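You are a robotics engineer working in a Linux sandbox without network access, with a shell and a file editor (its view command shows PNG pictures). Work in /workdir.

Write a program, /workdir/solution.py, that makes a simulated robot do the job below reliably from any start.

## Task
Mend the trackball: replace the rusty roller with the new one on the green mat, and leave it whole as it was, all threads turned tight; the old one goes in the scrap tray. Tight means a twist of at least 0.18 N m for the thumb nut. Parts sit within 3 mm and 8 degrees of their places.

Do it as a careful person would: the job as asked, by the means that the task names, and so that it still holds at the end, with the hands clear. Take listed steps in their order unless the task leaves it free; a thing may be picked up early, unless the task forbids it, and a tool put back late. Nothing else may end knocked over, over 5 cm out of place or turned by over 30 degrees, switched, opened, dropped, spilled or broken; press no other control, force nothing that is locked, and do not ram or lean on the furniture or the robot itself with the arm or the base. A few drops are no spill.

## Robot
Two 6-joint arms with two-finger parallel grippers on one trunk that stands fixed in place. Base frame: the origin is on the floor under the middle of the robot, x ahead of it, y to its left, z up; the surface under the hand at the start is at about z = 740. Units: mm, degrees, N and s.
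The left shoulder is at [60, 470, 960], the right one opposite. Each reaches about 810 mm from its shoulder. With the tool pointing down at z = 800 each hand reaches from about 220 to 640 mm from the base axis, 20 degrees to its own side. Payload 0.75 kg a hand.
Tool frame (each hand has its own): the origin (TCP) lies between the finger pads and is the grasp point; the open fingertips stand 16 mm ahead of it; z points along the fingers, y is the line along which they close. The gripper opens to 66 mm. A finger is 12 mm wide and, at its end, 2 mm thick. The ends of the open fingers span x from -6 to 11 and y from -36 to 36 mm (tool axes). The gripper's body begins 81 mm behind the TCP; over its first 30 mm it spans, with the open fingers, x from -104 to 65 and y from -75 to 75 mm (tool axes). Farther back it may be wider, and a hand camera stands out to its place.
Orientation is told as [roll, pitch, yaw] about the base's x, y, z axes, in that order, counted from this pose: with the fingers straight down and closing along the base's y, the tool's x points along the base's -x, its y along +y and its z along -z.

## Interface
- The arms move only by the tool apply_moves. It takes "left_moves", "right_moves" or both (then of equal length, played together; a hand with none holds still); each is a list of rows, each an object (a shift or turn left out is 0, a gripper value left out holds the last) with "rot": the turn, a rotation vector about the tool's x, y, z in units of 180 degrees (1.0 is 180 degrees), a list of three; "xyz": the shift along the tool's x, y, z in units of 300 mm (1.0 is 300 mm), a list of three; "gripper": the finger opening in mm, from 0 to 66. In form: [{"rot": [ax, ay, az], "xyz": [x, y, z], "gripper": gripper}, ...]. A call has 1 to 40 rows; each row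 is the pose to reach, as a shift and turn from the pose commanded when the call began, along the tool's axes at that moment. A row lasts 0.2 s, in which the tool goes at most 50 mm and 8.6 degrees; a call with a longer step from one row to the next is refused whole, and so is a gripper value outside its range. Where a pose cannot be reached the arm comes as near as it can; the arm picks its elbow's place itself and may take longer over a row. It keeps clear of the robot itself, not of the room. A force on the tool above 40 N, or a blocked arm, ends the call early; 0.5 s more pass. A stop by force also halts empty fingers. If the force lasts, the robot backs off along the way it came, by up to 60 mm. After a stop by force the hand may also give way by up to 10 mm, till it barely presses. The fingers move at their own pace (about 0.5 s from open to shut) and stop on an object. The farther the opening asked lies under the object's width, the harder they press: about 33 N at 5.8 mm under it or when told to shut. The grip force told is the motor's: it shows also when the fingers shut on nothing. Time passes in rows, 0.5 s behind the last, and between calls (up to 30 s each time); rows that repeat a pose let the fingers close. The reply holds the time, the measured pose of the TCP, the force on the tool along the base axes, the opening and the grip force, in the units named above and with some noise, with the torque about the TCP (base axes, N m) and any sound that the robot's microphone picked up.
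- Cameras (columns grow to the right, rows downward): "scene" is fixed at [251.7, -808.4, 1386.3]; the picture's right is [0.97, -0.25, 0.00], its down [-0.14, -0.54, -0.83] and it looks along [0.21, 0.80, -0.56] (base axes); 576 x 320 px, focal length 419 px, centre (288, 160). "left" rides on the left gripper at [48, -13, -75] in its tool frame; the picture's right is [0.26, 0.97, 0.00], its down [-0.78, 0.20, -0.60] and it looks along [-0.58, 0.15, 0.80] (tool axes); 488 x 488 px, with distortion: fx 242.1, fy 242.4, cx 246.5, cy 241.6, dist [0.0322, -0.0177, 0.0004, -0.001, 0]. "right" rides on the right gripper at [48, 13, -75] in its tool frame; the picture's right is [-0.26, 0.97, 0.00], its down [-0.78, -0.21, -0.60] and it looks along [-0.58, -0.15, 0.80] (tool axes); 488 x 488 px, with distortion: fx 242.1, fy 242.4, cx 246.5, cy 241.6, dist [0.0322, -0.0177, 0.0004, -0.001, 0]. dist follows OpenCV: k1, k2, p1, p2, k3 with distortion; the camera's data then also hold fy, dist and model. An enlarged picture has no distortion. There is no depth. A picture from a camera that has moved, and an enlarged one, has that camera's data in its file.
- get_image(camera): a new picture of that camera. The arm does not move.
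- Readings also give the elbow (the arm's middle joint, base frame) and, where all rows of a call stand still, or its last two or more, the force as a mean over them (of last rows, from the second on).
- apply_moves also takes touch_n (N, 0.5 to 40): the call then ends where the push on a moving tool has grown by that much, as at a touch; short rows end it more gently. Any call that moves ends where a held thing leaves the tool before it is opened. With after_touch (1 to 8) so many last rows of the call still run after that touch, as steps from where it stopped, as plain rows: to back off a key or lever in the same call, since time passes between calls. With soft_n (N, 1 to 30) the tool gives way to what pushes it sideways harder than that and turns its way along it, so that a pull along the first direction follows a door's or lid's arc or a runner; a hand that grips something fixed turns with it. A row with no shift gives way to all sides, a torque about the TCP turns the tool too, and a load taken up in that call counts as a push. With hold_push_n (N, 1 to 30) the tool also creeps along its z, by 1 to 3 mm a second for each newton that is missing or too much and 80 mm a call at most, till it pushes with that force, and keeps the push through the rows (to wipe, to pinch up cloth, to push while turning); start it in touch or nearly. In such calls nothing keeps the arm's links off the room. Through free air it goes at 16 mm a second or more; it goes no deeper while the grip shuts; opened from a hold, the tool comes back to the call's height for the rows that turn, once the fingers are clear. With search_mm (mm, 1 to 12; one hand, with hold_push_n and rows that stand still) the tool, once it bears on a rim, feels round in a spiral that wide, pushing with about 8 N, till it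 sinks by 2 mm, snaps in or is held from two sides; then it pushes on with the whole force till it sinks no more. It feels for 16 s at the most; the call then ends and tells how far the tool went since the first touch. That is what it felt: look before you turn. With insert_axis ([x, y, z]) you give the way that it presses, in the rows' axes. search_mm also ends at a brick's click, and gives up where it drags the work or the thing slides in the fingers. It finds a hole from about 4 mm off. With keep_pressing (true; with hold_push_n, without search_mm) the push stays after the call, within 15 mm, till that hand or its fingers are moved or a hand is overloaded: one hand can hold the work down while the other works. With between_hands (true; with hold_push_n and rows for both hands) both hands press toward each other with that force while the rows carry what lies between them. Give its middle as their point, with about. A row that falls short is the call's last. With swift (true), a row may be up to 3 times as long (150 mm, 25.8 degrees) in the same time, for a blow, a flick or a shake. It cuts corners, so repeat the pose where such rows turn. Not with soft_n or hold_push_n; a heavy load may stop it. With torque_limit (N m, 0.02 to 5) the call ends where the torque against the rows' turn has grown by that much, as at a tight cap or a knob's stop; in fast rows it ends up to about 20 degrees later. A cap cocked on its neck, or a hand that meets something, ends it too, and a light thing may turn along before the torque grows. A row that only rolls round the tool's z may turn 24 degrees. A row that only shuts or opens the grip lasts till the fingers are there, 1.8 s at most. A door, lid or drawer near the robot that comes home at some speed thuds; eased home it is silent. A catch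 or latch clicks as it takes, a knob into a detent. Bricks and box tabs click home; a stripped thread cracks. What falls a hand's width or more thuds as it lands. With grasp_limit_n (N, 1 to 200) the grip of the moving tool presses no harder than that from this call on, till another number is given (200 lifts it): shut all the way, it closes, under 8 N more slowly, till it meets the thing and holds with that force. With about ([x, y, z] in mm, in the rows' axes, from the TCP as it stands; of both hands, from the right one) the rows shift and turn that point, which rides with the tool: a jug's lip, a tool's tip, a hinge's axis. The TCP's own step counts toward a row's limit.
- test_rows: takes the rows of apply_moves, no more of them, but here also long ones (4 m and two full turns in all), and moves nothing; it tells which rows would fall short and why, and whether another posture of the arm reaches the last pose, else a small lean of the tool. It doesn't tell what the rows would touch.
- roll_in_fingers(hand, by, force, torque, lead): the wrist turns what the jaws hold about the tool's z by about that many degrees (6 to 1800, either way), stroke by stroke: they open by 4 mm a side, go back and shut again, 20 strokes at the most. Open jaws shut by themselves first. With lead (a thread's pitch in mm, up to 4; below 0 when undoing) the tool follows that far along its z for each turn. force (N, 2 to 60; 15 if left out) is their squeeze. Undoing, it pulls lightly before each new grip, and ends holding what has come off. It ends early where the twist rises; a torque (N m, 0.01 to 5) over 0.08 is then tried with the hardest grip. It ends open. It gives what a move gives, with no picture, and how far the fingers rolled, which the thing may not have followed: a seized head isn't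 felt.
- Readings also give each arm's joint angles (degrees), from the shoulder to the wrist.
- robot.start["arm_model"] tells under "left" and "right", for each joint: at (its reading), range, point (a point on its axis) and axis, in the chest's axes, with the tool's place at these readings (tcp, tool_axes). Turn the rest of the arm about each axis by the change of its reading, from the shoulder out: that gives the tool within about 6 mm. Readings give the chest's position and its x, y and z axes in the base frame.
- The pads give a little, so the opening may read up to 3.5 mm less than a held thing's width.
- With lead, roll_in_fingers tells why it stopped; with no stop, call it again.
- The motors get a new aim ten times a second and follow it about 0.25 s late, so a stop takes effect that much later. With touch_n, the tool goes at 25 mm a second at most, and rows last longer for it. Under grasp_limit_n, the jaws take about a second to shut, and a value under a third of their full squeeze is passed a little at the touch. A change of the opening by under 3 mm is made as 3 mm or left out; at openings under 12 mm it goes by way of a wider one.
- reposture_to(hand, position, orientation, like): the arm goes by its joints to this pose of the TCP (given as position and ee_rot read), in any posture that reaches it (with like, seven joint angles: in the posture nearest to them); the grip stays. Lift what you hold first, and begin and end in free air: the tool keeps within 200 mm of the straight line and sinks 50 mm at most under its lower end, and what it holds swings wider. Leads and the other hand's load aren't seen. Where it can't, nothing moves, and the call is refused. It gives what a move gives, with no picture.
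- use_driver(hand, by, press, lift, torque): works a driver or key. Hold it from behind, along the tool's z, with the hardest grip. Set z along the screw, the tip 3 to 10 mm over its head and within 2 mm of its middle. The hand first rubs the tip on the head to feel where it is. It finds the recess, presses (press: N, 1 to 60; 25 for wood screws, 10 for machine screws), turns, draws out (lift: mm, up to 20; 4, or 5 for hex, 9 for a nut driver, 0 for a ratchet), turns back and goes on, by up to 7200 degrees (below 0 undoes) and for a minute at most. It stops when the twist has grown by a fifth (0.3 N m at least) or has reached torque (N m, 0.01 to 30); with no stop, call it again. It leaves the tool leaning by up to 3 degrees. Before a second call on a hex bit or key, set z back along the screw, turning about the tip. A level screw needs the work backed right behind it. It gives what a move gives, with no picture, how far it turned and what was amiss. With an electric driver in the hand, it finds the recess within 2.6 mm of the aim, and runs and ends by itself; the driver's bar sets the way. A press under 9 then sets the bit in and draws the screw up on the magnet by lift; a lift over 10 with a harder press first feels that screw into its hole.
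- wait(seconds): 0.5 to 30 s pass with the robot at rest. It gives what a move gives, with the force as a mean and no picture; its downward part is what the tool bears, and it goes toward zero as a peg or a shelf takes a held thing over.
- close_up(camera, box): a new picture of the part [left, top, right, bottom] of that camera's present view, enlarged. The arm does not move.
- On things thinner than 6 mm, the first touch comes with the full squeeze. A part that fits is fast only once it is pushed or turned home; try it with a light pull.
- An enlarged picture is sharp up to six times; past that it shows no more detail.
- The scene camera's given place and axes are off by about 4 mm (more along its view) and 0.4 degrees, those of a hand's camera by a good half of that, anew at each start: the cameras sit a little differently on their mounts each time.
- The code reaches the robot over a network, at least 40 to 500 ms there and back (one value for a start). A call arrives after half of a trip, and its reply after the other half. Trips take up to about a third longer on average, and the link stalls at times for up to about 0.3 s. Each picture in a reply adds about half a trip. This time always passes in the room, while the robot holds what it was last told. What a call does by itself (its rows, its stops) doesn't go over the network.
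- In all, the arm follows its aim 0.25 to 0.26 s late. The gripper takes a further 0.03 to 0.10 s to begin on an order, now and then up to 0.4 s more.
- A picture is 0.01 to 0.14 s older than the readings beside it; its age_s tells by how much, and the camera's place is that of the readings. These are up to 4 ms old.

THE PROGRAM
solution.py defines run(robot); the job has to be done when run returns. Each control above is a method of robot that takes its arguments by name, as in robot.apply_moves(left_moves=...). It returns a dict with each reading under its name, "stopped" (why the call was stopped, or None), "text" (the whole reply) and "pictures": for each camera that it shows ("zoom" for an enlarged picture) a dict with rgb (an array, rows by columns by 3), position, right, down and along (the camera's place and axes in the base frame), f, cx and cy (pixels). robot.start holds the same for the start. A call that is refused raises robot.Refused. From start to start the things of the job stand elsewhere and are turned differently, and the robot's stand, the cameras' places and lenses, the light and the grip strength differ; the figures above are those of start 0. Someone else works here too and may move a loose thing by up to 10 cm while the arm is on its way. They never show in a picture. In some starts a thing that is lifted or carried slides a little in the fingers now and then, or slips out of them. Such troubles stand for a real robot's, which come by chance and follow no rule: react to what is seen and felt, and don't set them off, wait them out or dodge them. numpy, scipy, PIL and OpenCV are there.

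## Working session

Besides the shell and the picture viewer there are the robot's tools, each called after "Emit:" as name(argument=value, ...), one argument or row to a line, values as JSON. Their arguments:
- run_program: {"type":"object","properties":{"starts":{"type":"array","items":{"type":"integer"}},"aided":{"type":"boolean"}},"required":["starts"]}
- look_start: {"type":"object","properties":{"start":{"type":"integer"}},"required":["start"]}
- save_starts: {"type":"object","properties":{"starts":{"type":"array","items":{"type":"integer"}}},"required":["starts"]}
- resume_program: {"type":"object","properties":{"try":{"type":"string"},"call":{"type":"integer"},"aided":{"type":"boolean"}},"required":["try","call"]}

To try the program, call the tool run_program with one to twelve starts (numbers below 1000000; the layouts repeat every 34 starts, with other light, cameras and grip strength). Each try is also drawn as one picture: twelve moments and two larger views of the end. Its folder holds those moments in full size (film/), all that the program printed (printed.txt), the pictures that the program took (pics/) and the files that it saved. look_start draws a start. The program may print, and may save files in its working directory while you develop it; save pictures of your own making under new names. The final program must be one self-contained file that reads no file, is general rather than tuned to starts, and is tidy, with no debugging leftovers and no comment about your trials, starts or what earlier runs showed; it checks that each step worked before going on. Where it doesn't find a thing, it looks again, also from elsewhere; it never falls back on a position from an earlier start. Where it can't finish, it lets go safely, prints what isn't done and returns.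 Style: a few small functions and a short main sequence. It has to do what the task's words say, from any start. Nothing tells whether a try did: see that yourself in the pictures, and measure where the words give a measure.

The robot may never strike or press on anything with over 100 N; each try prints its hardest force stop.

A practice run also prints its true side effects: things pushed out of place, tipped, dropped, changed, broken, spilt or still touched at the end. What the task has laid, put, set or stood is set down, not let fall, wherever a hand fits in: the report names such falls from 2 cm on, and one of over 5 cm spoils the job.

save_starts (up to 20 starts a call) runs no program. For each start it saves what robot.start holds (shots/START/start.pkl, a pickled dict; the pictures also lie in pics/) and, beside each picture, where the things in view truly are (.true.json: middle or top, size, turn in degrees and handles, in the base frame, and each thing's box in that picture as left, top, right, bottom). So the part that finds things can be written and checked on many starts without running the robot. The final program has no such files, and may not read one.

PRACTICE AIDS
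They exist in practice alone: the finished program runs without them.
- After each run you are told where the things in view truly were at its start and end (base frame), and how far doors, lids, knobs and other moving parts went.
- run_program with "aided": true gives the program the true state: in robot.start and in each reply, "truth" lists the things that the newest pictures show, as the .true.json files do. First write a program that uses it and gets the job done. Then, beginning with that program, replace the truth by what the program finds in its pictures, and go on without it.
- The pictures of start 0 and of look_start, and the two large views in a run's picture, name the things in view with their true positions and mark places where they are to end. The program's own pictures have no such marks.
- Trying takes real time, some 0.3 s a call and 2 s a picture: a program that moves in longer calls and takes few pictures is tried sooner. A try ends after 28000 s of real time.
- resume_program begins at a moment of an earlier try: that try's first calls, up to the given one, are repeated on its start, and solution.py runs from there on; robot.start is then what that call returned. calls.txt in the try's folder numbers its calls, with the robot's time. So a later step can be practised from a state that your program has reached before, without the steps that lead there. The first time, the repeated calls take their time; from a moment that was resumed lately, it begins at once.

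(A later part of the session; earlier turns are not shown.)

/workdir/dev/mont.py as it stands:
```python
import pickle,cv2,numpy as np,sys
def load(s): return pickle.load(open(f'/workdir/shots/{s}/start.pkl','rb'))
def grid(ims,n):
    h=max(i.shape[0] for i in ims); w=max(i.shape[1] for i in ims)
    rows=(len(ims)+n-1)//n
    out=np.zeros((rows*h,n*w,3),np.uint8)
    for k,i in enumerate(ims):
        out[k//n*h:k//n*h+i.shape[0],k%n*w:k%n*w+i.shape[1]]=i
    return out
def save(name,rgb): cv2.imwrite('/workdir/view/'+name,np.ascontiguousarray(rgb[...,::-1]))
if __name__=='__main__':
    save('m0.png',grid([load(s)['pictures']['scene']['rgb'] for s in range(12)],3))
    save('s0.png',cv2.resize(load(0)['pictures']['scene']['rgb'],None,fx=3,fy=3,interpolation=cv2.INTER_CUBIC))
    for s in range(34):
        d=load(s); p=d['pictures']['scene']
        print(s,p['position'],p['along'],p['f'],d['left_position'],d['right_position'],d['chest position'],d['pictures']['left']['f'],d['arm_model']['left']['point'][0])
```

Emit:
run_program(
  starts=[4],
  aided=true,
)

```text
start 4: the program ran to its end; ended at 25 s after 24 calls; force stops 0; side effects: none; picture: runs/004_start4/film.png
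truly, at the start (base frame, mm): roller middle [288.0, -50.0, 753.0], turned 122.0 degrees; yellow ball middle [445.0, 30.0, 786.0], turned -90.0 degrees; trackball cover middle [445.0, 30.0, 799.0], turned -90.0 degrees; thumb nut middle [397.0, 78.0, 804.0], turned -90.0 degrees; thumb nut middle [493.0, -18.0, 804.0], turned -90.0 degrees; scrap tray top [459.0, -149.0, 751.0], turned 120.0 degrees; trackball case middle [445.0, 30.0, 777.0], turned -90.0 degrees; green mat middle [415.0, 30.0, 751.0], turned -90.0 degrees; scrap tray middle [459.0, -149.0, 758.0], turned 120.0 degrees; yellow cloth middle [403.0, -397.0, 759.0], its own corners [[445.0, -499.0, 741.0], [428.0, -391.0, 741.0], [294.0, -309.0, 742.0], [481.0, -393.0, 742.0]], 25% lying open; pink arcade button middle [505.0, 410.0, 756.0], turned 90.0 degrees; gamepad leaflet middle [719.0, 140.0, 873.0], turned -90.0 degrees
truly, at the end (base frame, mm): roller middle [208.0, -82.0, 747.0], turned 111.0 degrees; yellow ball middle [445.0, 30.0, 786.0], turned -90.0 degrees; trackball cover middle [445.0, 30.0, 799.0], turned -90.0 degrees; thumb nut middle [397.0, 78.0, 804.0], turned -88.0 degrees; thumb nut middle [493.0, -18.0, 804.0], turned -90.0 degrees; scrap tray top [459.0, -149.0, 751.0], turned 121.0 degrees; green mat middle [415.0, 30.0, 751.0], turned -90.0 degrees; trackball case middle [445.0, 30.0, 777.0], turned -90.0 degrees; scrap tray middle [459.0, -149.0, 758.0], turned 121.0 degrees; pink arcade button middle [505.0, 410.0, 756.0], turned 90.0 degrees; orange arcade button middle [505.0, 478.0, 756.0], turned 90.0 degrees; teal arcade button middle [577.0, 410.0, 756.0], turned 90.0 degrees; white arcade button middle [577.0, 478.0, 756.0], turned 90.0 degrees; yellow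 arcade button middle [649.0, 410.0, 756.0], turned 90.0 degrees; yellow cloth middle [403.0, -397.0, 759.0], its own corners [[445.0, -499.0, 741.0], [428.0, -391.0, 741.0], [294.0, -309.0, 742.0], [481.0, -393.0, 742.0]], 25% lying open; gamepad leaflet middle [719.0, 140.0, 873.0], turned -90.0 degrees
-0.1]
right_wrist_force: [10.8, 4.5, 3.3]
right_moment: [-0.07, 0.27, -0.06]
right_width: 66.0
right_grasp_force: 0.0
right_joint angles: [25.9, 7.9, 0.0, 94.0, -8.8, 61.2, 28.9]
right_elbow: [150.1, -426.3, 1248.9]
right joints allow a turn about the tool's z of: [140.0, -200.0]
chest position: [-0.0, 0.2, 959.9]
chest axes: [[1.0, 0.0, 0.0], [0.0, 1.0, 0.0], [0.0, 0.0, 1.0]]
dict_keys(['stopped', 'text', 'time', 'left_position', 'left_ee_rot', 'left_wrist_force', 'left_moment', 'left_width', 'left_grasp_force', 'left_joint angles', 'left_elbow', 'right_position', 'right_ee_rot', 'right_wrist_force', 'right_moment', 'right_width', 'right_grasp_force', 'right_joint angles', 'right_elbow', "right joints allow a turn about the tool's z of", 'chest position', 'chest axes', 'truth', 'pictures'])
taken dict_keys(['stopped', 'text', 'taken', 'truth', 'pictures'])
2.46 times; it has an f, cx and cy of its own dict_keys(['stopped', 'text', '2.46 times; it has an f, cx and cy of its own', 'truth', 'pictures']) {'position': array([ 409.9, -285. , 1053.4]), 'right': array([0.2406, 0.9669, 0.0851]), 'down': array([ 0.5386, -0.2059,  0.817 ]), 'along': array([ 0.8075, -0.1508, -0.5703]), 'f': 596.4, 'cx': 40.5, 'cy': 102.3, 'age_s': 0.021, 'rgb': (488, 488, 3)}
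left t 6.8 cmd [400.  30. 900.] err [0.9 5.4 1.5] rerr [ 0.1 -0.  -0.1] F [-14.8  19.1  -4.5] M [-0.14 -0.15 -0.06] w 66.0 q [51.9, 44.9, 0.0, 50.7, 0.0, 84.5, 51.7] None []
left t 9.6 cmd [420.  30. 850.] err [-0.7  0.7  1.8] rerr [ 0.1 -0.  -0.1] F [-8.2  8.9  1.6] M [ 0.3   0.11 -0.01] w 66.0 q [50.7, 51.5, 0.0, 47.8, 0.0, 80.9, 50.6] None []
left t 11.5 cmd [397.  78. 835.] err [ -0.8  -1.5 -13.2] rerr [ 1.2  1.  -0. ] F [ 13.5 -16.9  -4.5] M [ 0.22  0.04 -0.03] w 66.0 q [49.5, 42.7, 0.0, 70.5, 0.0, 68.3, 49.4] None []
left t 14.7 cmd [397.  78. 870.] err [ -3.    3.5 -15.8] rerr [ 1.3  1.2 -0.1] F [-2.1  1.3 -8.1] M [-0.21 -0.23  0.04] w 0.0 q [49.3, 39.2, 0.0, 70.4, 0.1, 72.1, 49.1] None []
left t 18.7 cmd [380. 280. 950.] err [ 1.9 -3.1 -5. ] rerr [ 0.   0.5 -0.1] F [11.5 -7.5 -0.7] M [-0.11 -0.29 -0.04] w 65.7 q [30.8, 7.0, 0.0, 103.6, 0.3, 69.8, 30.6] None []
right t 22.0 cmd [288. -50. 900.] err [ 1.9 -2.2  3.4] rerr [ 0.1 -0.6  0.2] F [ -8.  -14.6  -2.1] M [ 0.19 -0.22  0.09] w 66.0 q [61.4, 27.5, 0.0, 81.0, -0.5, 71.1, 61.3] None []
right t 23.7 cmd [288. -50. 810.] err [1.3 0.9 7.7] rerr [ 0.7 -0.4 -0.5] F [0.7 1.5 4.7] M [-0.29  0.07  0.01] w 66.0 q [61.4, 34.7, 0.0, 86.5, 0.0, 58.0, 31.9] None []
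```

```bash
cd /workdir && ls -R runs/004_start4 | head -80; cat runs/004_start4/printed.txt | head -40; cat runs/004_start4/calls.txt | cut -c1-200
```

```text
runs/004_start4:
a.pkl
az.pkl
b.pkl
c.pkl
calls.txt
cz.pkl
d.pkl
e.pkl
ez.pkl
f.pkl
film
film.png
leaf.pkl
leaf0.pkl
leaf1.pkl
leaf2.pkl
leaf3.pkl
pics
printed.txt
s.pkl
solution.py
sz.pkl

runs/004_start4/film:
00_0s.png
01_0s.png
02_7s.png
03_7s.png
04_12s.png
05_12s.png
06_16s.png
07_16s.png
08_22s.png
09_22s.png
10_25s.png
11_25s.png

runs/004_start4/pics:
000_left.json
000_left.png
000_right.json
000_right.png
000_scene.json
000_scene.png
002_right.json
002_right.png
003_zoom.json
003_zoom.png
004_zoom.json
004_zoom.png
005_zoom.json
005_zoom.png
006_zoom.json
006_zoom.png
009_left.json
009_left.png
010_zoom.json
010_zoom.png
012_left.json
012_left.png
014_left.json
014_left.png
016_zoom.json
016_zoom.png
018_left.json
018_left.png
019_scene.json
019_scene.png
020_zoom.json
020_zoom.png
022_left.json
022_left.png
026_right.json
026_right.png
027_zoom.json
027_zoom.png
['Refused', 'start']
right t 1.9 cmd [ 480. -300. 1000.] err [-1.4  3.3 -1.9] rerr [0.4 1.2 0. ] F [10.8  4.5  3.3] M [-0.07  0.27 -0.06] w 66.0 q [25.9, 7.9, 0.0, 94.0, -8.8, 61.2, 28.9] None []
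time: 1.9
left_position: [331.8, 123.9, 999.7]
left_ee_rot: [0.7, 0.5, -0.1]
left_wrist_force: [-3.4, 3.2, -2.9]
left_moment: [-0.28, -0.13, 0.0]
left_width: 66.0
left_grasp_force: 0.1
left_joint angles: [51.9, 17.0, 0.0, 78.8, 0.0, 85.1, 51.8]
left_elbow: [149.1, 356.0, 1230.0]
right_position: [478.6, -296.7, 998.1]
right_ee_rot: [0.4, -18.8, -0.1]
right_wrist_force: [10.8, 4.5, 3.3]
right_moment: [-0.07, 0.27, -0.06]
right_width: 66.0
right_grasp_force: 0.0
right_joint angles: [25.9, 7.9, 0.0, 94.0, -8.8, 61.2, 28.9]
right_elbow: [150.1, -426.3, 1248.9]
right joints allow a turn about the tool's z of: [140.0, -200.0]
chest position: [-0.0, 0.2, 959.9]
chest axes: [[1.0, 0.0, 0.0], [0.0, 1.0, 0.0], [0.0, 0.0, 1.0]]
dict_keys(['stopped', 'text', 'time', 'left_position', 'left_ee_rot', 'left_wrist_force', 'left_moment', 'left_width', 'left_grasp_force', 'left_joint angles', 'left_elbow', 'right_position', 'right_ee_rot', 'right_wrist_force', 'right_moment', 'right_width', 'right_grasp_force', 'right_joint angles', 'right_elbow', "right joints allow a turn about the tool's z of", 'chest position', 'chest axes', 'truth', 'pictures'])
taken dict_keys(['stopped', 'text', 'taken', 'truth', 'pictures'])
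2.46 times; it has an f, cx and cy of its own dict_keys(['stopped', 'text', '2.46 times; it has an f, cx and cy of its own', 'truth', 'pictures']) {'position': array([ 409.9, -285. , 1053.4]), 'right': array([0.2406, 0.9669, 0.0851]), 'down': array([ 0.5386, -0.2059,  0.817 ]), 'along': array([ 0.8075, -0.1508, -0.5703]), 'f': 596.4, 'cx': 40.5, 'cy': 102.3, 'age_s': 0.021, 'rgb': (488, 488, 3)}
left t 6.8 cmd [400.  30. 900.] err [0.9 5.4 1.5] rerr [ 0.1 -0.  -0.1] F [-14.8  19.1  -4.5] M [-0.14 -0.15 -0.06] w 66.0 q [51.9, 44.9, 0.0, 50.7, 0.0, 84.5, 51.7] None []
left t 9.6 cmd [420.  30. 850.] err [-0.7  0.7  1.8] rerr [ 0.1 -0.  -0.1] F [-8.2  8.9  1.6] M [ 0.3   0.11 -0.01] w 66.0 q [50.7, 51.5, 0.0, 47.8, 0.0, 80.9, 50.6] None []
left t 11.5 cmd [397.  78. 835.] err [ -0.8  -1.5 -13.2] rerr [ 1.2  1.  -0. ] F [ 13.5 -16.9  -4.5] M [ 0.22  0.04 -0.03] w 66.0 q [49.5, 42.7, 0.0, 70.5, 0.0, 68.3, 49.4] None []
left t 14.7 cmd [397.  78. 870.] err [ -3.    3.5 -15.8] rerr [ 1.3  1.2 -0.1] F [-2.1  1.3 -8.1] M [-0.21 -0.23  0.04] w 0.0 q [49.3, 39.2, 0.0, 70.4, 0.1, 72.1, 49.1] None []
left t 18.7 cmd [380. 280. 950.] err [ 1.9 -3.1 -5. ] rerr [ 0.   0.5 -0.1] F [11.5 -7.5 -0.7] M [-0.11 -0.29 -0.04] w 65.7 q [30.8, 7.0, 0.0, 103.6, 0.3, 69.8, 30.6] None []
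right t 22.0 cmd [288. -50. 900.] err [ 1.9 -2.2  3.4] rerr [ 0.1 -0.6  0.2] F [ -8.  -14.6  -2.1] M [ 0.19 -0.22  0.09] w 66.0 q [61.4, 27.5, 0.0, 81.0, -0.5, 71.1, 61.3] None []
right t 23.7 cmd [288. -50. 810.] err [1.3 0.9 7.7] rerr [ 0.7 -0.4 -0.5] F [0.7 1.5 4.7] M [-0.29  0.07  0.01] w 66.0 q [61.4, 34.7, 0.0, 86.5, 0.0, 58.0, 31.9] None []
1 1.9 s apply_moves
2 2.4 s get_image
3 3.0 s close_up
4 3.6 s close_up
5 4.2 s close_up
6 4.9 s close_up
7 6.8 s apply_moves
8 7.2 s get_image
9 7.8 s close_up
10 9.6 s apply_moves
11 10.0 s get_image
12 11.5 s apply_moves
13 11.9 s get_image
14 12.6 s close_up
15 14.7 s apply_moves
16 15.1 s get_image
17 15.7 s get_image
18 16.3 s close_up
19 18.7 s apply_moves
20 19.1 s get_image
21 22.0 s apply_moves
22 23.7 s apply_moves
23 24.1 s get_image
24 24.8 s close_up
```

View /workdir/runs/004_start4/film.png

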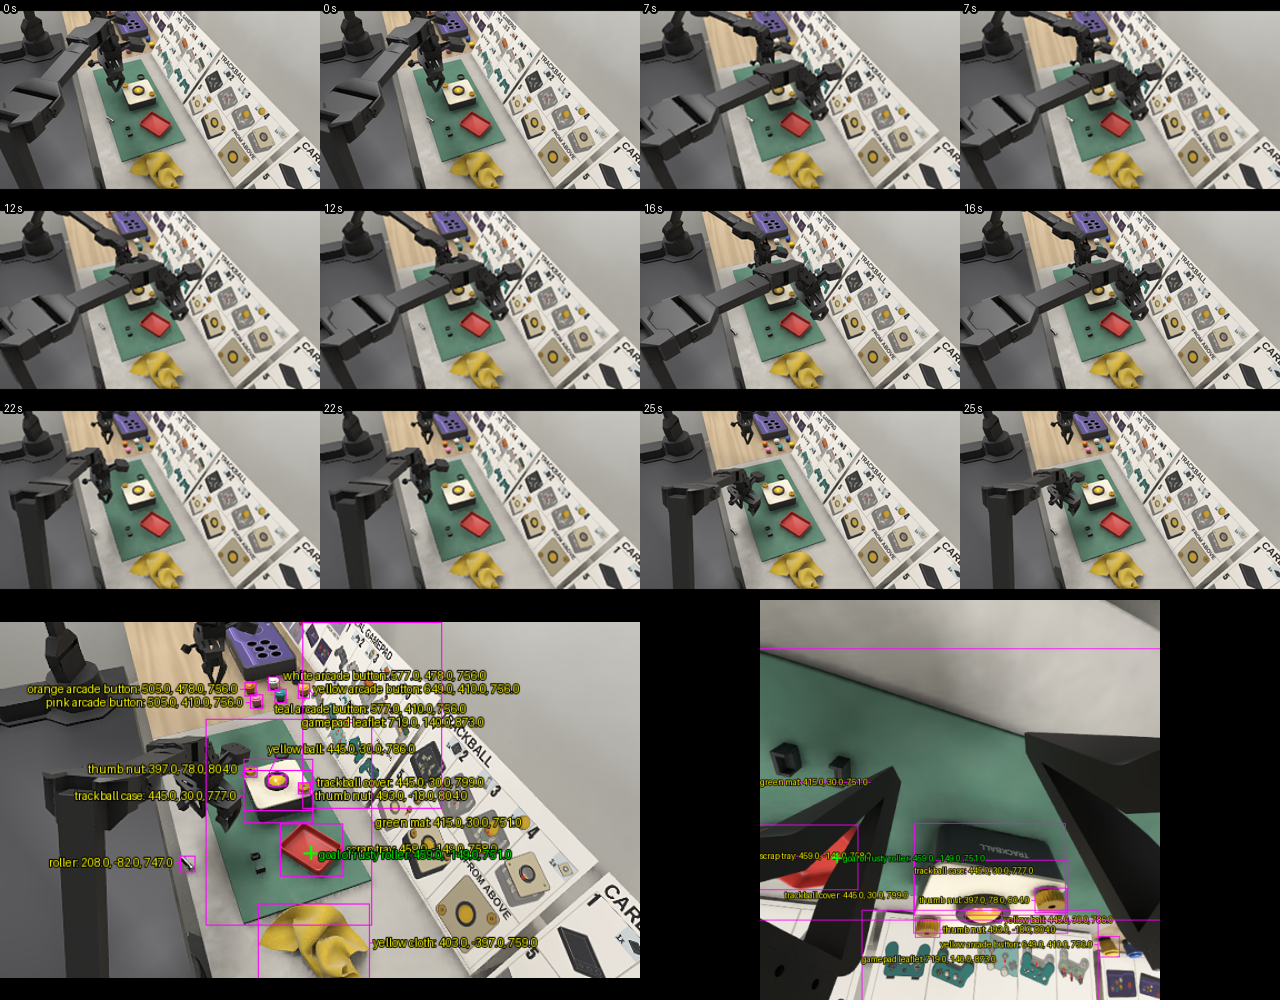

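```bash
cd /workdir && cat > dev/show.py <<'E'
import sys,cv2,glob,numpy as np,os
sys.path.insert(0,'/workdir/dev')
from mont import grid
# usage: show.py out cols scale files...
out,cols,sc=sys.argv[1],int(sys.argv[2]),float(sys.argv[3])
ims=[]
for f in sys.argv[4:]:
    i=cv2.imread(f); i=cv2.resize(i,None,fx=sc,fy=sc,interpolation=cv2.INTER_CUBIC if sc>1 else cv2.INTER_AREA)
    cv2.putText(i,os.path.basename(f)[:-4],(3,14),0,0.5,(255,0,255),1); ims.append(i)
cv2.imwrite('/workdir/view/'+out,grid(ims,cols))
E
cd runs/004_start4/pics; python3 /workdir/dev/show.py a.png 3 1.2 002_right.png 003_zoom.png 004_zoom.png 005_zoom.png 006_zoom.png 020_zoom.png;  python3 /workdir/dev/show.py b.png 3 1.2 009_left.png 010_zoom.png 012_left.png 014_left.png 016_zoom.png 018_left.png 022_left.png 026_right.png 027_zoom.png; cat 009_left.json 010_zoom.json
```

```text
{"position": [352.8, 22.1, 976.0], "right": [-0.2529, 0.9675, -0.0], "down": [0.7761, 0.2029, 0.597], "along": [0.5777, 0.151, -0.8022], "f": 242.1, "cx": 246.5, "cy": 241.6, "fy": 242.4, "dist": [0.0322, -0.0177, 0.0004, -0.001, 0], "model": "radial", "age_s": 0.034}{"position": [352.8, 22.0, 976.0], "right": [-0.2528, 0.9675, -0.0001], "down": [0.7761, 0.2029, 0.5971], "along": [0.5778, 0.1508, -0.8022], "f": 476.7, "cx": 246.4, "cy": 353.3, "age_s": 0.041}
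```

View /workdir/view/a.png

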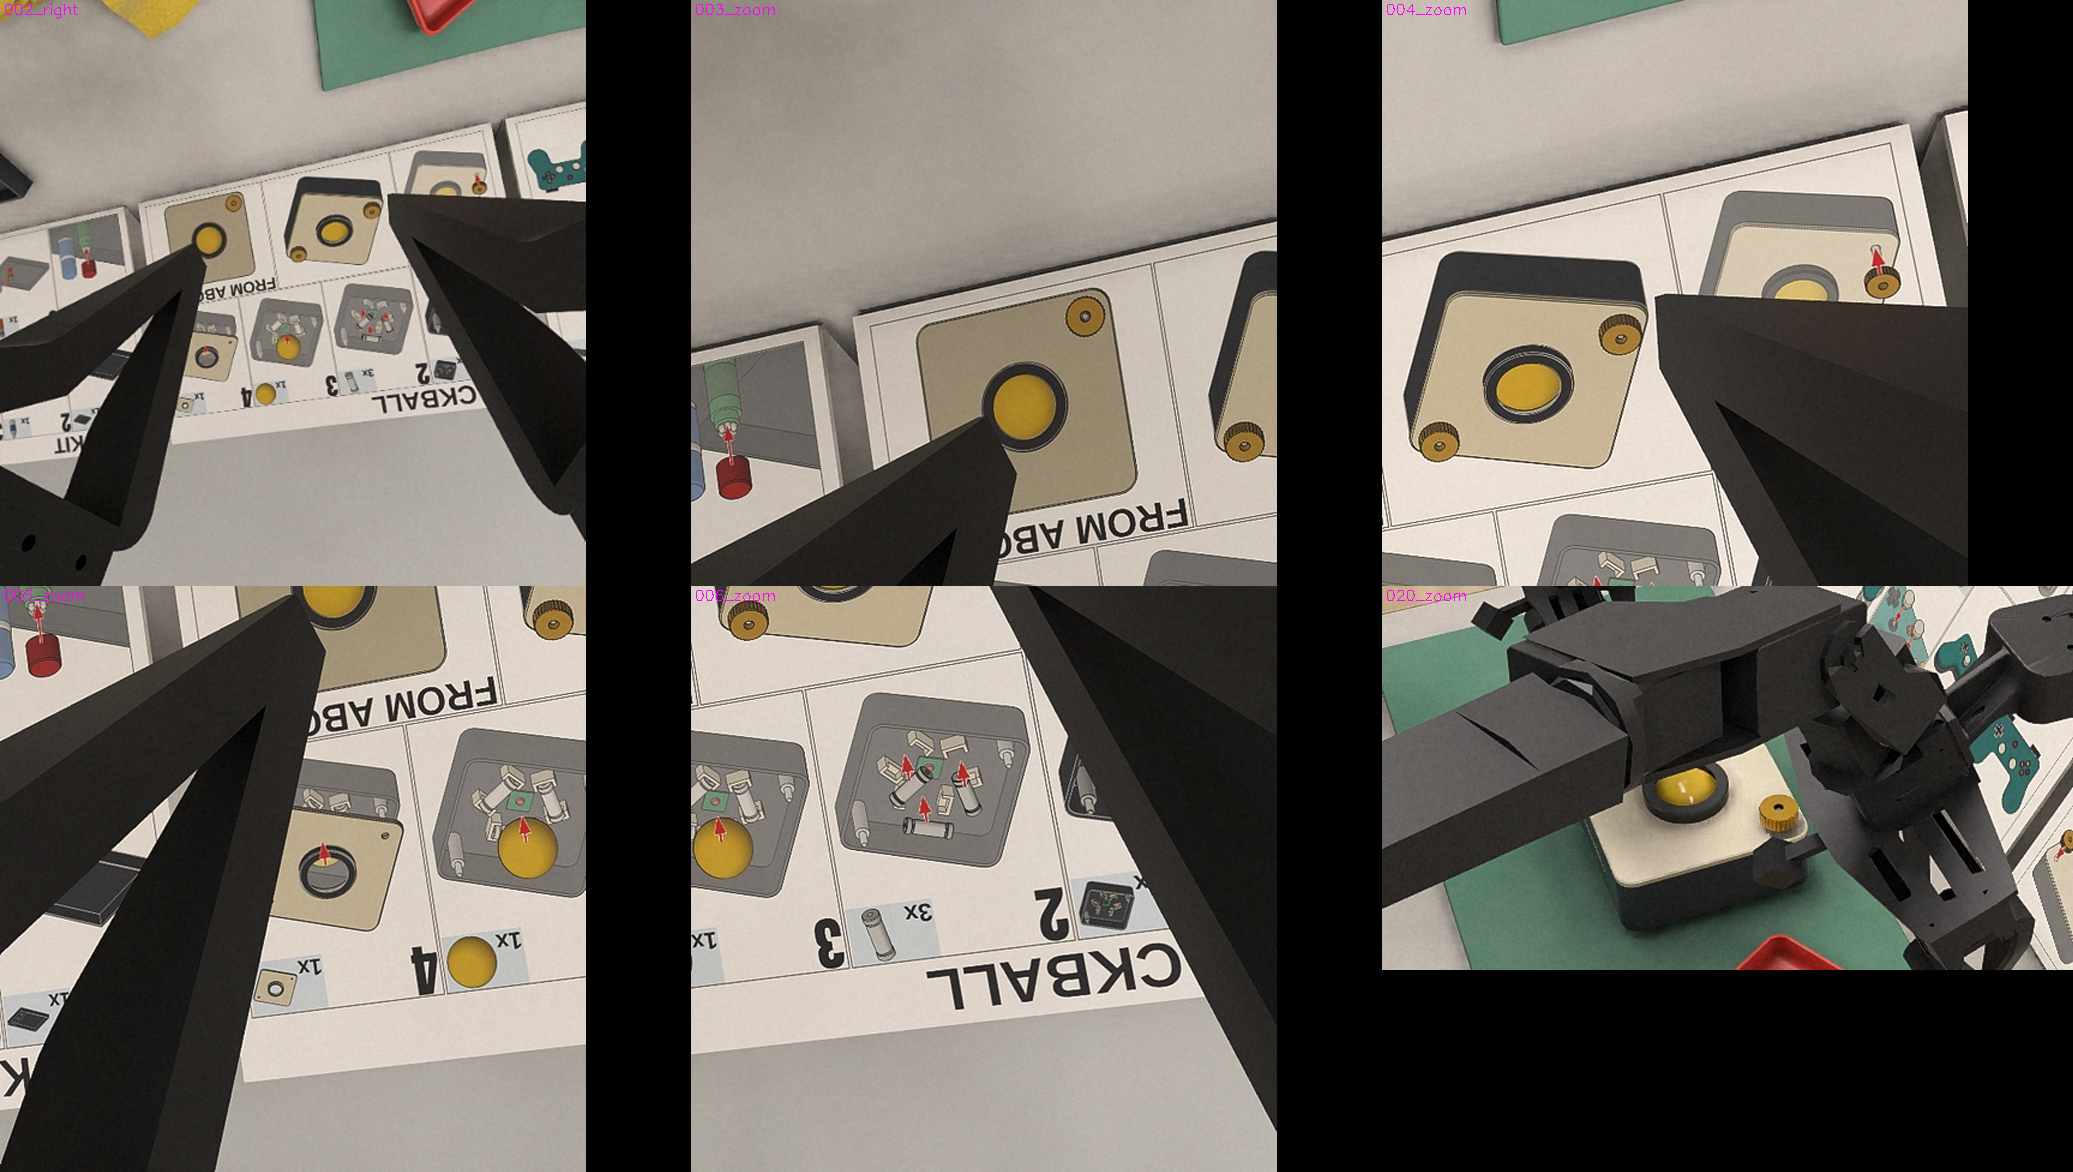

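View /workdir/view/b.png

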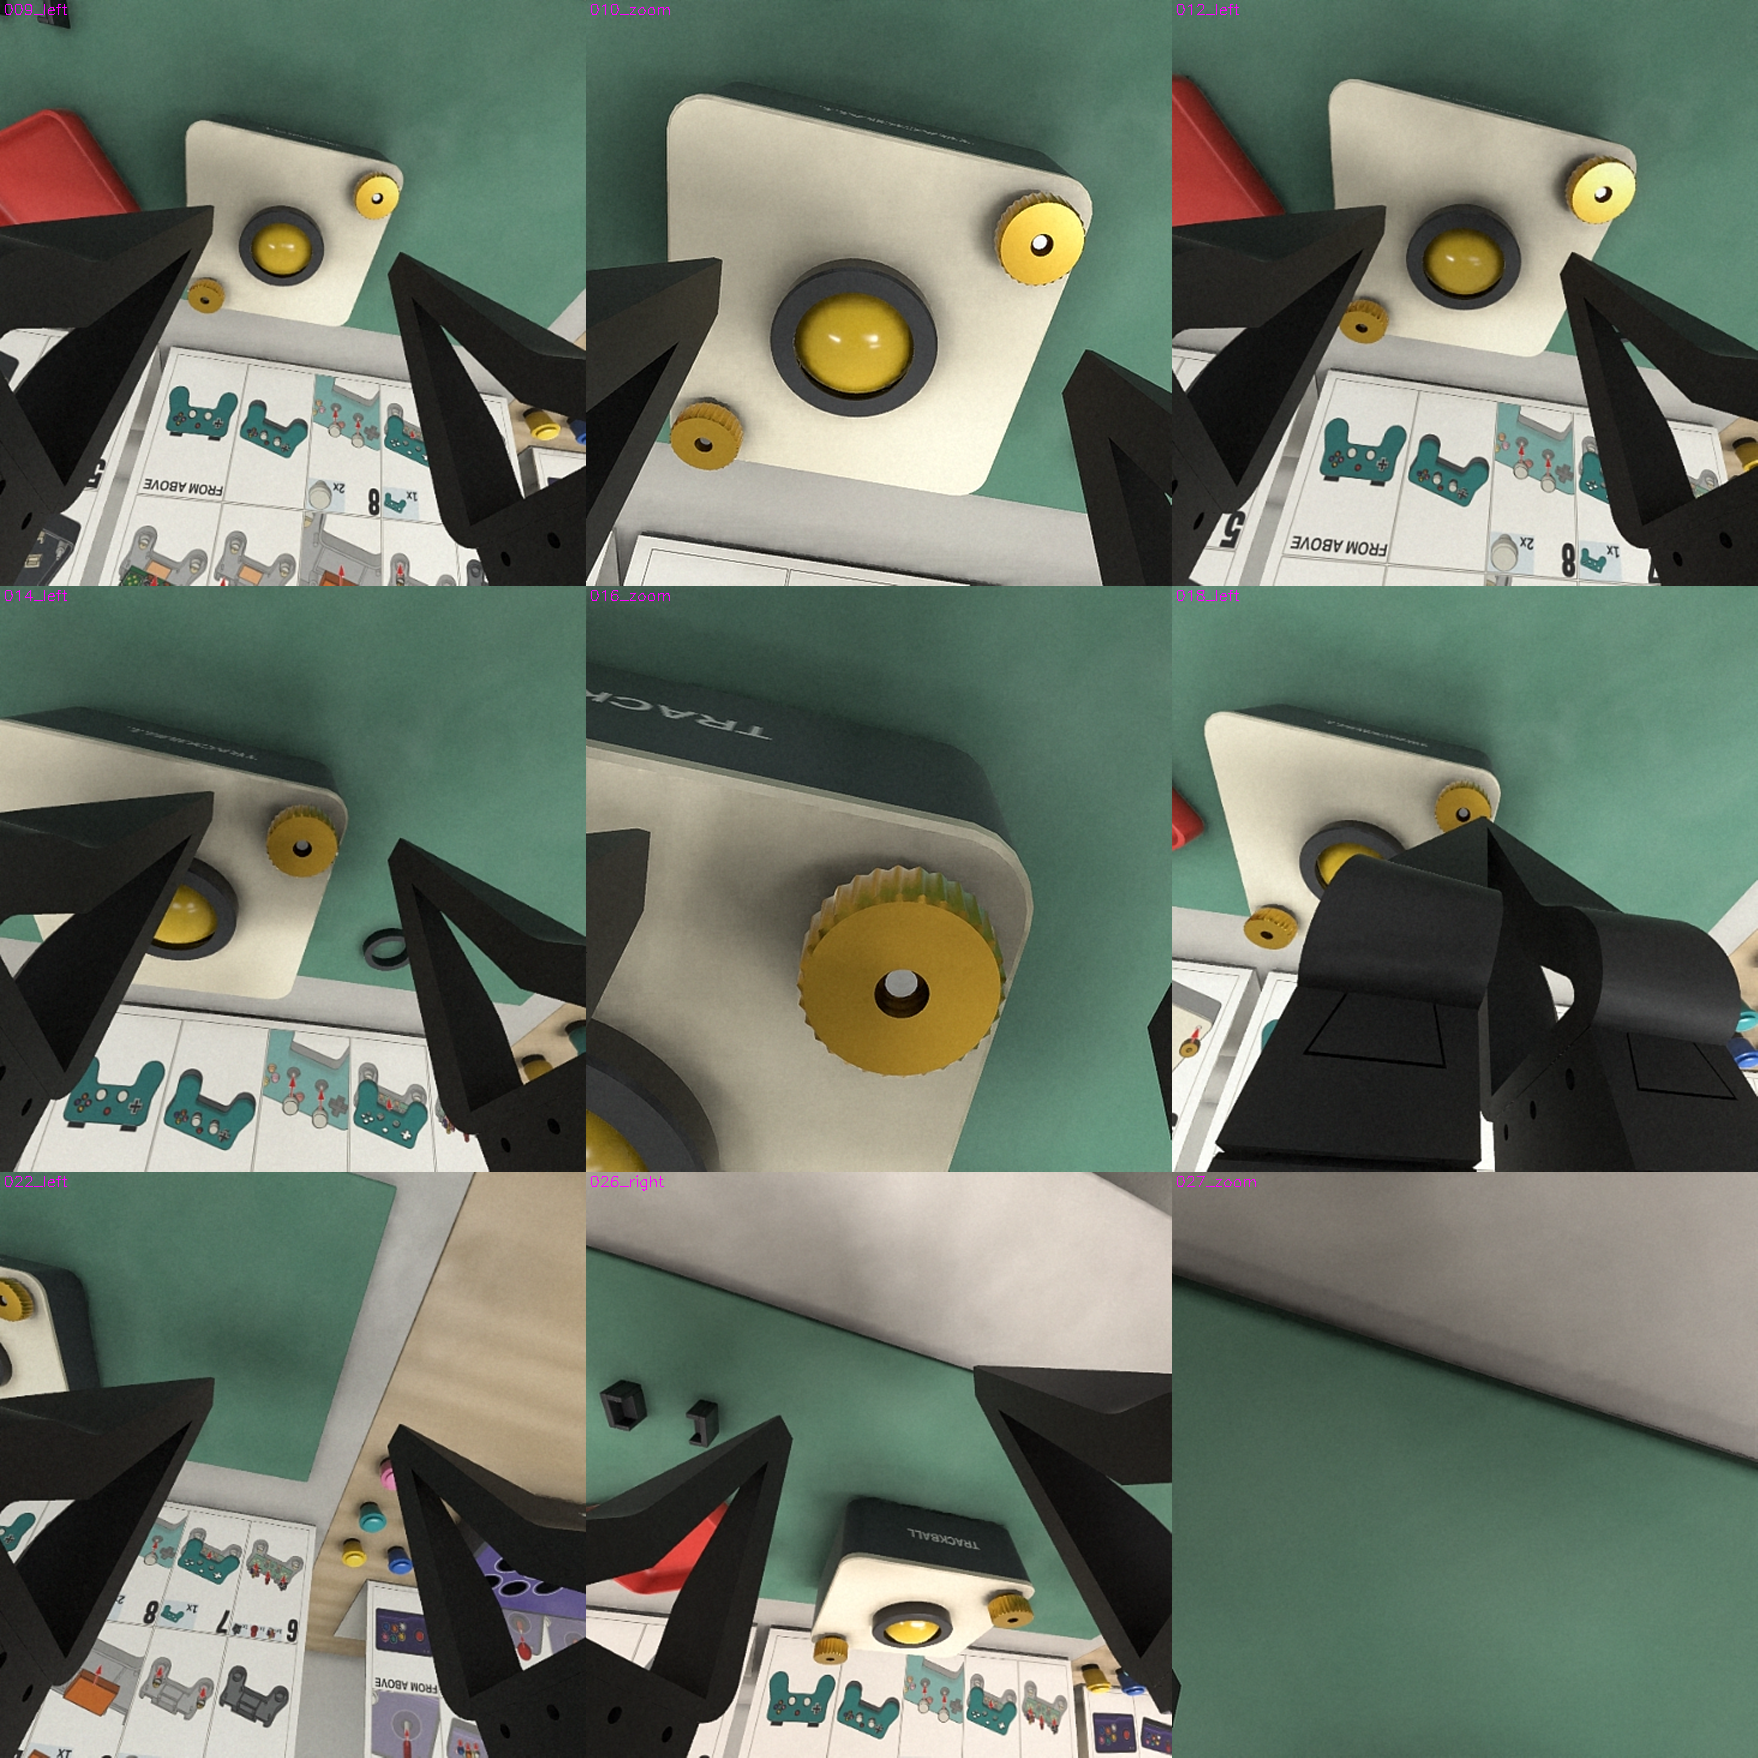

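```bash
cd /workdir && cat > dev/t1.py <<'E'
from mont import *
save('m1.png',cv2.resize(grid([load(s)['pictures'][c]['rgb'][:300] for s in range(1,13) for c in ('right','left')],4),None,fx=.9,fy=.9,interpolation=cv2.INTER_AREA))
from scipy.spatial.transform import Rotation as Rot
def fk(m,q):
    p=np.array(m['tcp']); R=np.array(m['tool_axes']).T
    for j in range(6,-1,-1):
        a=np.array(m['axis'][j]); 
        if not a.any(): continue
        a=a/np.linalg.norm(a); T=Rot.from_rotvec(a*(q[j]-m['at'][j]),degrees=True).as_matrix(); o=np.array(m['point'][j])
        p=o+T@(p-o); R=T@R
    return p,R
for side in ('left','right'):
  m0=load(0)['arm_model'][side]
  for s in range(1,8):
    m=load(s)['arm_model'][side]
    p,R=fk(m0,m['at']); P=np.array(m['point'])
    print(side,s,(p-m['tcp']).round(2),Rot.from_matrix(R@np.array(m['tool_axes'])).as_rotvec(degrees=True).round(2),np.linalg.norm(P[3]-P[1]).round(1),np.linalg.norm(P[5]-P[3]).round(1),np.linalg.norm(P[5]-m['tcp']).round(1))
E
cd dev && python3 t1.py
```

```text
left 1 [-0.01 -0.01 -0.06] [-0.    0.01 -0.01] 305.9 300.0 199.7
left 2 [ 0.05  0.02 -0.13] [ 0.01  0.01 -0.01] 305.8 300.0 199.7
left 3 [ 0.01 -0.08 -0.03] [ 0.01 -0.   -0.01] 305.8 300.0 199.7
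left 4 [-0.01 -0.01 -0.09] [ 0.01  0.01 -0.  ] 305.8 300.0 199.7
left 5 [-0.   -0.04 -0.05] [ 0.    0.01 -0.  ] 305.8 300.0 199.7
left 6 [-0.02 -0.08 -0.03] [ 0.01  0.01 -0.01] 305.9 299.9 199.8
left 7 [-0.02 -0.03  0.05] [0. 0. 0.] 305.9 300.0 199.8
right 1 [-0.05  0.05 -0.  ] [0.   0.   0.01] 305.8 300.0 199.8
right 2 [-0.03  0.06 -0.08] [ 0.   -0.    0.01] 305.9 299.9 199.7
right 3 [ 0.07  0.   -0.04] [ 0.   -0.   -0.01] 305.9 300.0 199.7
right 4 [ 0.06  0.05 -0.02] [0.01 0.   0.  ] 305.8 300.0 199.7
right 5 [ 0.01  0.02 -0.02] [-0.    0.    0.01] 305.9 300.0 199.8
right 6 [ 0.02  0.03 -0.12] [-0.01  0.    0.01] 305.8 300.0 199.7
right 7 [ 0.03  0.06 -0.1 ] [-0. -0. -0.] 305.8 300.0 199.7
```

View /workdir/view/m1.png

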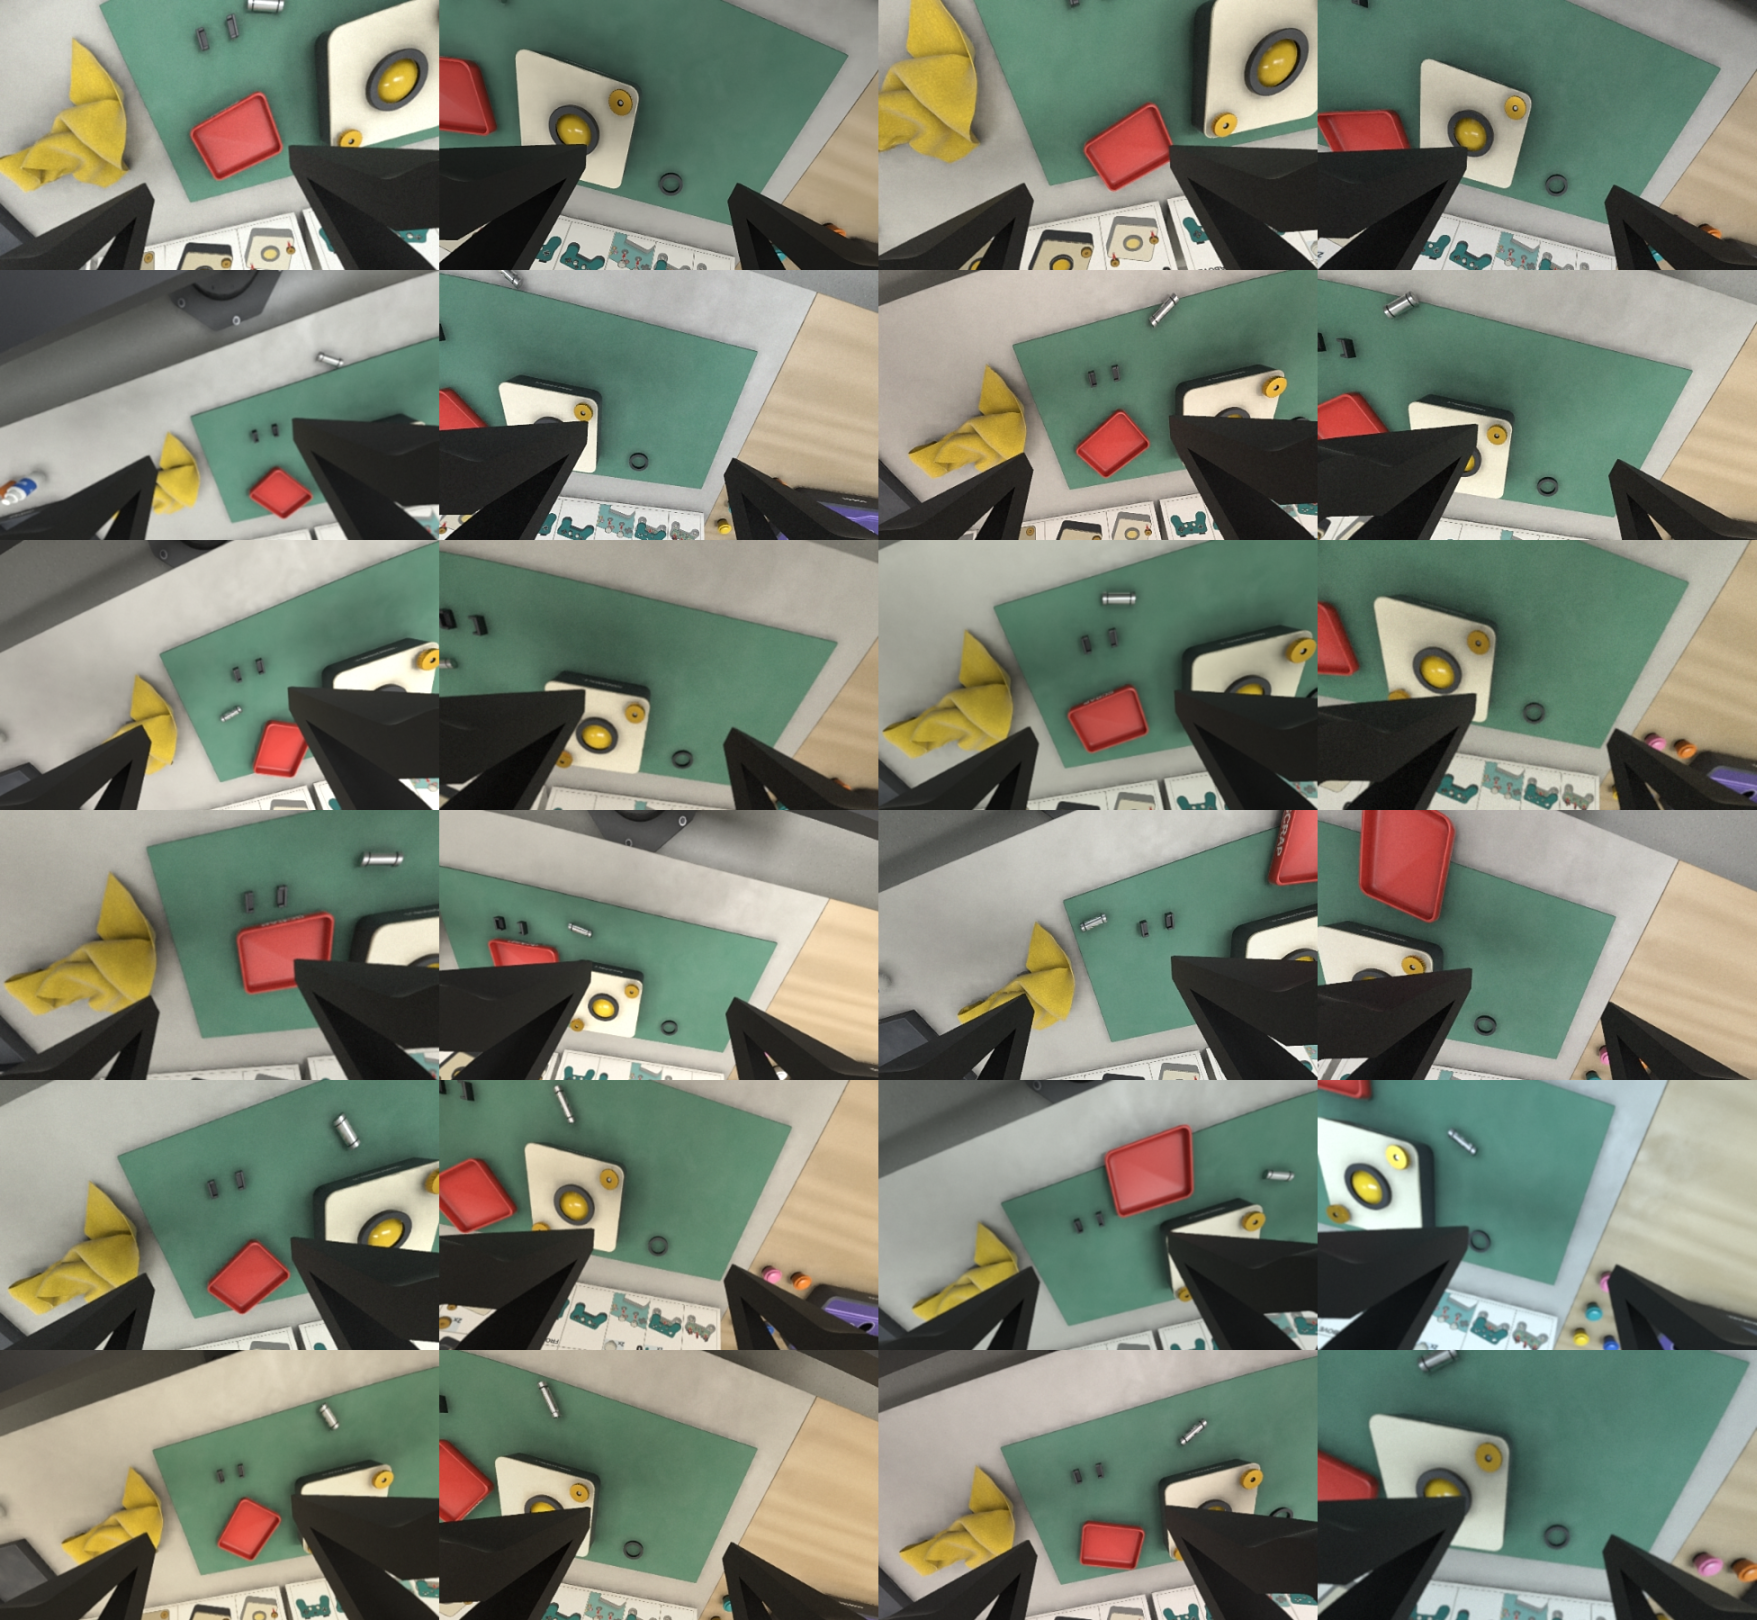

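```bash
cd /workdir && cat > dev/kin.py <<'E'
import numpy as np, cv2, pickle
from scipy.spatial.transform import Rotation as Rot
R0=np.diag([-1.,1,-1])
def rpy(r,p,y): return Rot.from_euler('xyz',[r,p,y],degrees=True).as_matrix()@R0
def rot(v): return cv2.Rodrigues(np.radians(np.asarray(v,float)))[0]
def rvec(R): return Rot.from_matrix(R).as_rotvec(degrees=True)
def pose(p,R=np.eye(3)):
    T=np.eye(4); T[:3,:3]=R; T[:3,3]=p; return T
J6=[0,1,3,4,5,6]
class Kin:
    def __init__(s,m):
        s.at=np.array(m['at'])[J6]; s.pt=np.array(m['point'])[J6]+[0,0,960]
        a=np.array(m['axis'])[J6]; s.ax=a/np.linalg.norm(a,axis=1)[:,None]
        s.T=pose(np.array(m['tcp'])+[0,0,960],Rot.from_matrix(np.array(m['tool_axes']).T).as_matrix())
    def fk(s,q,jac=False):
        T=np.eye(4); A=[];P=[]
        for j in range(6):
            A.append(T[:3,:3]@s.ax[j]); P.append(T[:3,:3]@s.pt[j]+T[:3,3])
            R=rot(s.ax[j]*(q[j]-s.at[j])); T=T@pose(s.pt[j]-R@s.pt[j],R)
        T=T@s.T
        if not jac: return T
        A=np.array(A); return T,np.vstack([np.radians(np.cross(A,T[:3,3]-np.array(P))).T,A.T])
    def ik(s,T,q):
        q=np.array(q,float)
        for i in range(50):
            C,J=s.fk(q,True); e=np.r_[T[:3,3]-C[:3,3],rvec(T[:3,:3]@C[:3,:3].T)]
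            d=np.linalg.solve(J,e); q+=d*min(1,15/(np.abs(d).max()+1e-9))
            if np.abs(d).max()<1e-4: break
        return q
E
cat dev/kin.py > solution.py; cat >> solution.py <<'E'
LOG=[]
class Arm:
    def __init__(s,robot,side):
        s.robot=robot; s.side=side; s.k=Kin(robot.start['arm_model'][side]); s.read(robot.start); s.cmd=s.T.copy()
    def read(s,r):
        s.T=pose(r[s.side+'_position'],rpy(*r[s.side+'_ee_rot']))
        s.q=s.k.ik(s.T,np.array(r[s.side+'_joint angles'])[J6])
    def rows(s,Ts,tag,**kw):
        rows=[]
        for T in Ts:
            D=np.linalg.inv(s.cmd)@T; rows.append(dict(xyz=list(D[:3,3]/300),rot=list(rvec(D[:3,:3])/180)))
        r=s.robot.apply_moves(**{s.side+'_moves':rows},**kw); s.cmd=Ts[-1]; s.read(r)
        LOG.append(dict(tag=tag,cmd=s.cmd,r=r,side=s.side))
    def go(s,T,tag,hold=0):
        d=T[:3,3]-s.cmd[:3,3]; v=rvec(T[:3,:3]@s.cmd[:3,:3].T)
        n=int(max(1,np.ceil(np.linalg.norm(d)/30),np.ceil(np.linalg.norm(v)/8)))
        s.rows([pose(s.cmd[:3,3]+d*k/n,rot(v*k/n)@s.cmd[:3,:3]) for k in range(1,n+1)]+[T]*hold,tag)
    def pic(s): LOG[-1]['pic']=s.robot.get_image(camera=s.side)['pictures'][s.side]
def run(robot):
    L=Arm(robot,'left')
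    r=robot.reposture_to(hand='right',position=[350,-350,1000],orientation=[0,0,0])
    r=robot.reposture_to(hand='left',position=[410,100,890],orientation=[0,0,0]); print(r['text'])
    L.read(r); L.cmd=pose([410,100,890],R0); LOG.append(dict(tag='rep',cmd=L.cmd,r=r,side='left'))
    for i in range(3):
        r=robot.wait(seconds=1); LOG.append(dict(tag='wait',cmd=L.cmd,r=r,side='left'))
    q0=L.k.ik(L.cmd,L.q)
    for j,st in enumerate([.3,.4,.5,.8,.8,1]):
        for k in list(range(1,6))+list(range(4,-6,-1))+list(range(-4,1)):
            q=q0.copy(); q[j]+=st*k; L.go(L.k.fk(q),f'j{j}')
            if k in (5,-5,0): L.pic()
    rng=np.random.default_rng(0)
    for i in range(30):
        yaw=rng.uniform(-100,60); z=rng.uniform(860,960); d=(z-800)*.4
        p=np.array([445,80,z])-rot([0,0,yaw])@[d,0,0]+np.r_[rng.uniform(-30,30,2),0]
        L.go(pose(p,rpy(*rng.uniform(-6,6,2),yaw)),'rand'); L.pic()
        r=robot.wait(seconds=.5); LOG.append(dict(tag='wait',cmd=L.cmd,r=r,side='left'))
    pickle.dump((robot.start,LOG),open('log.pkl','wb'))
E
```

```text
(no output)
```

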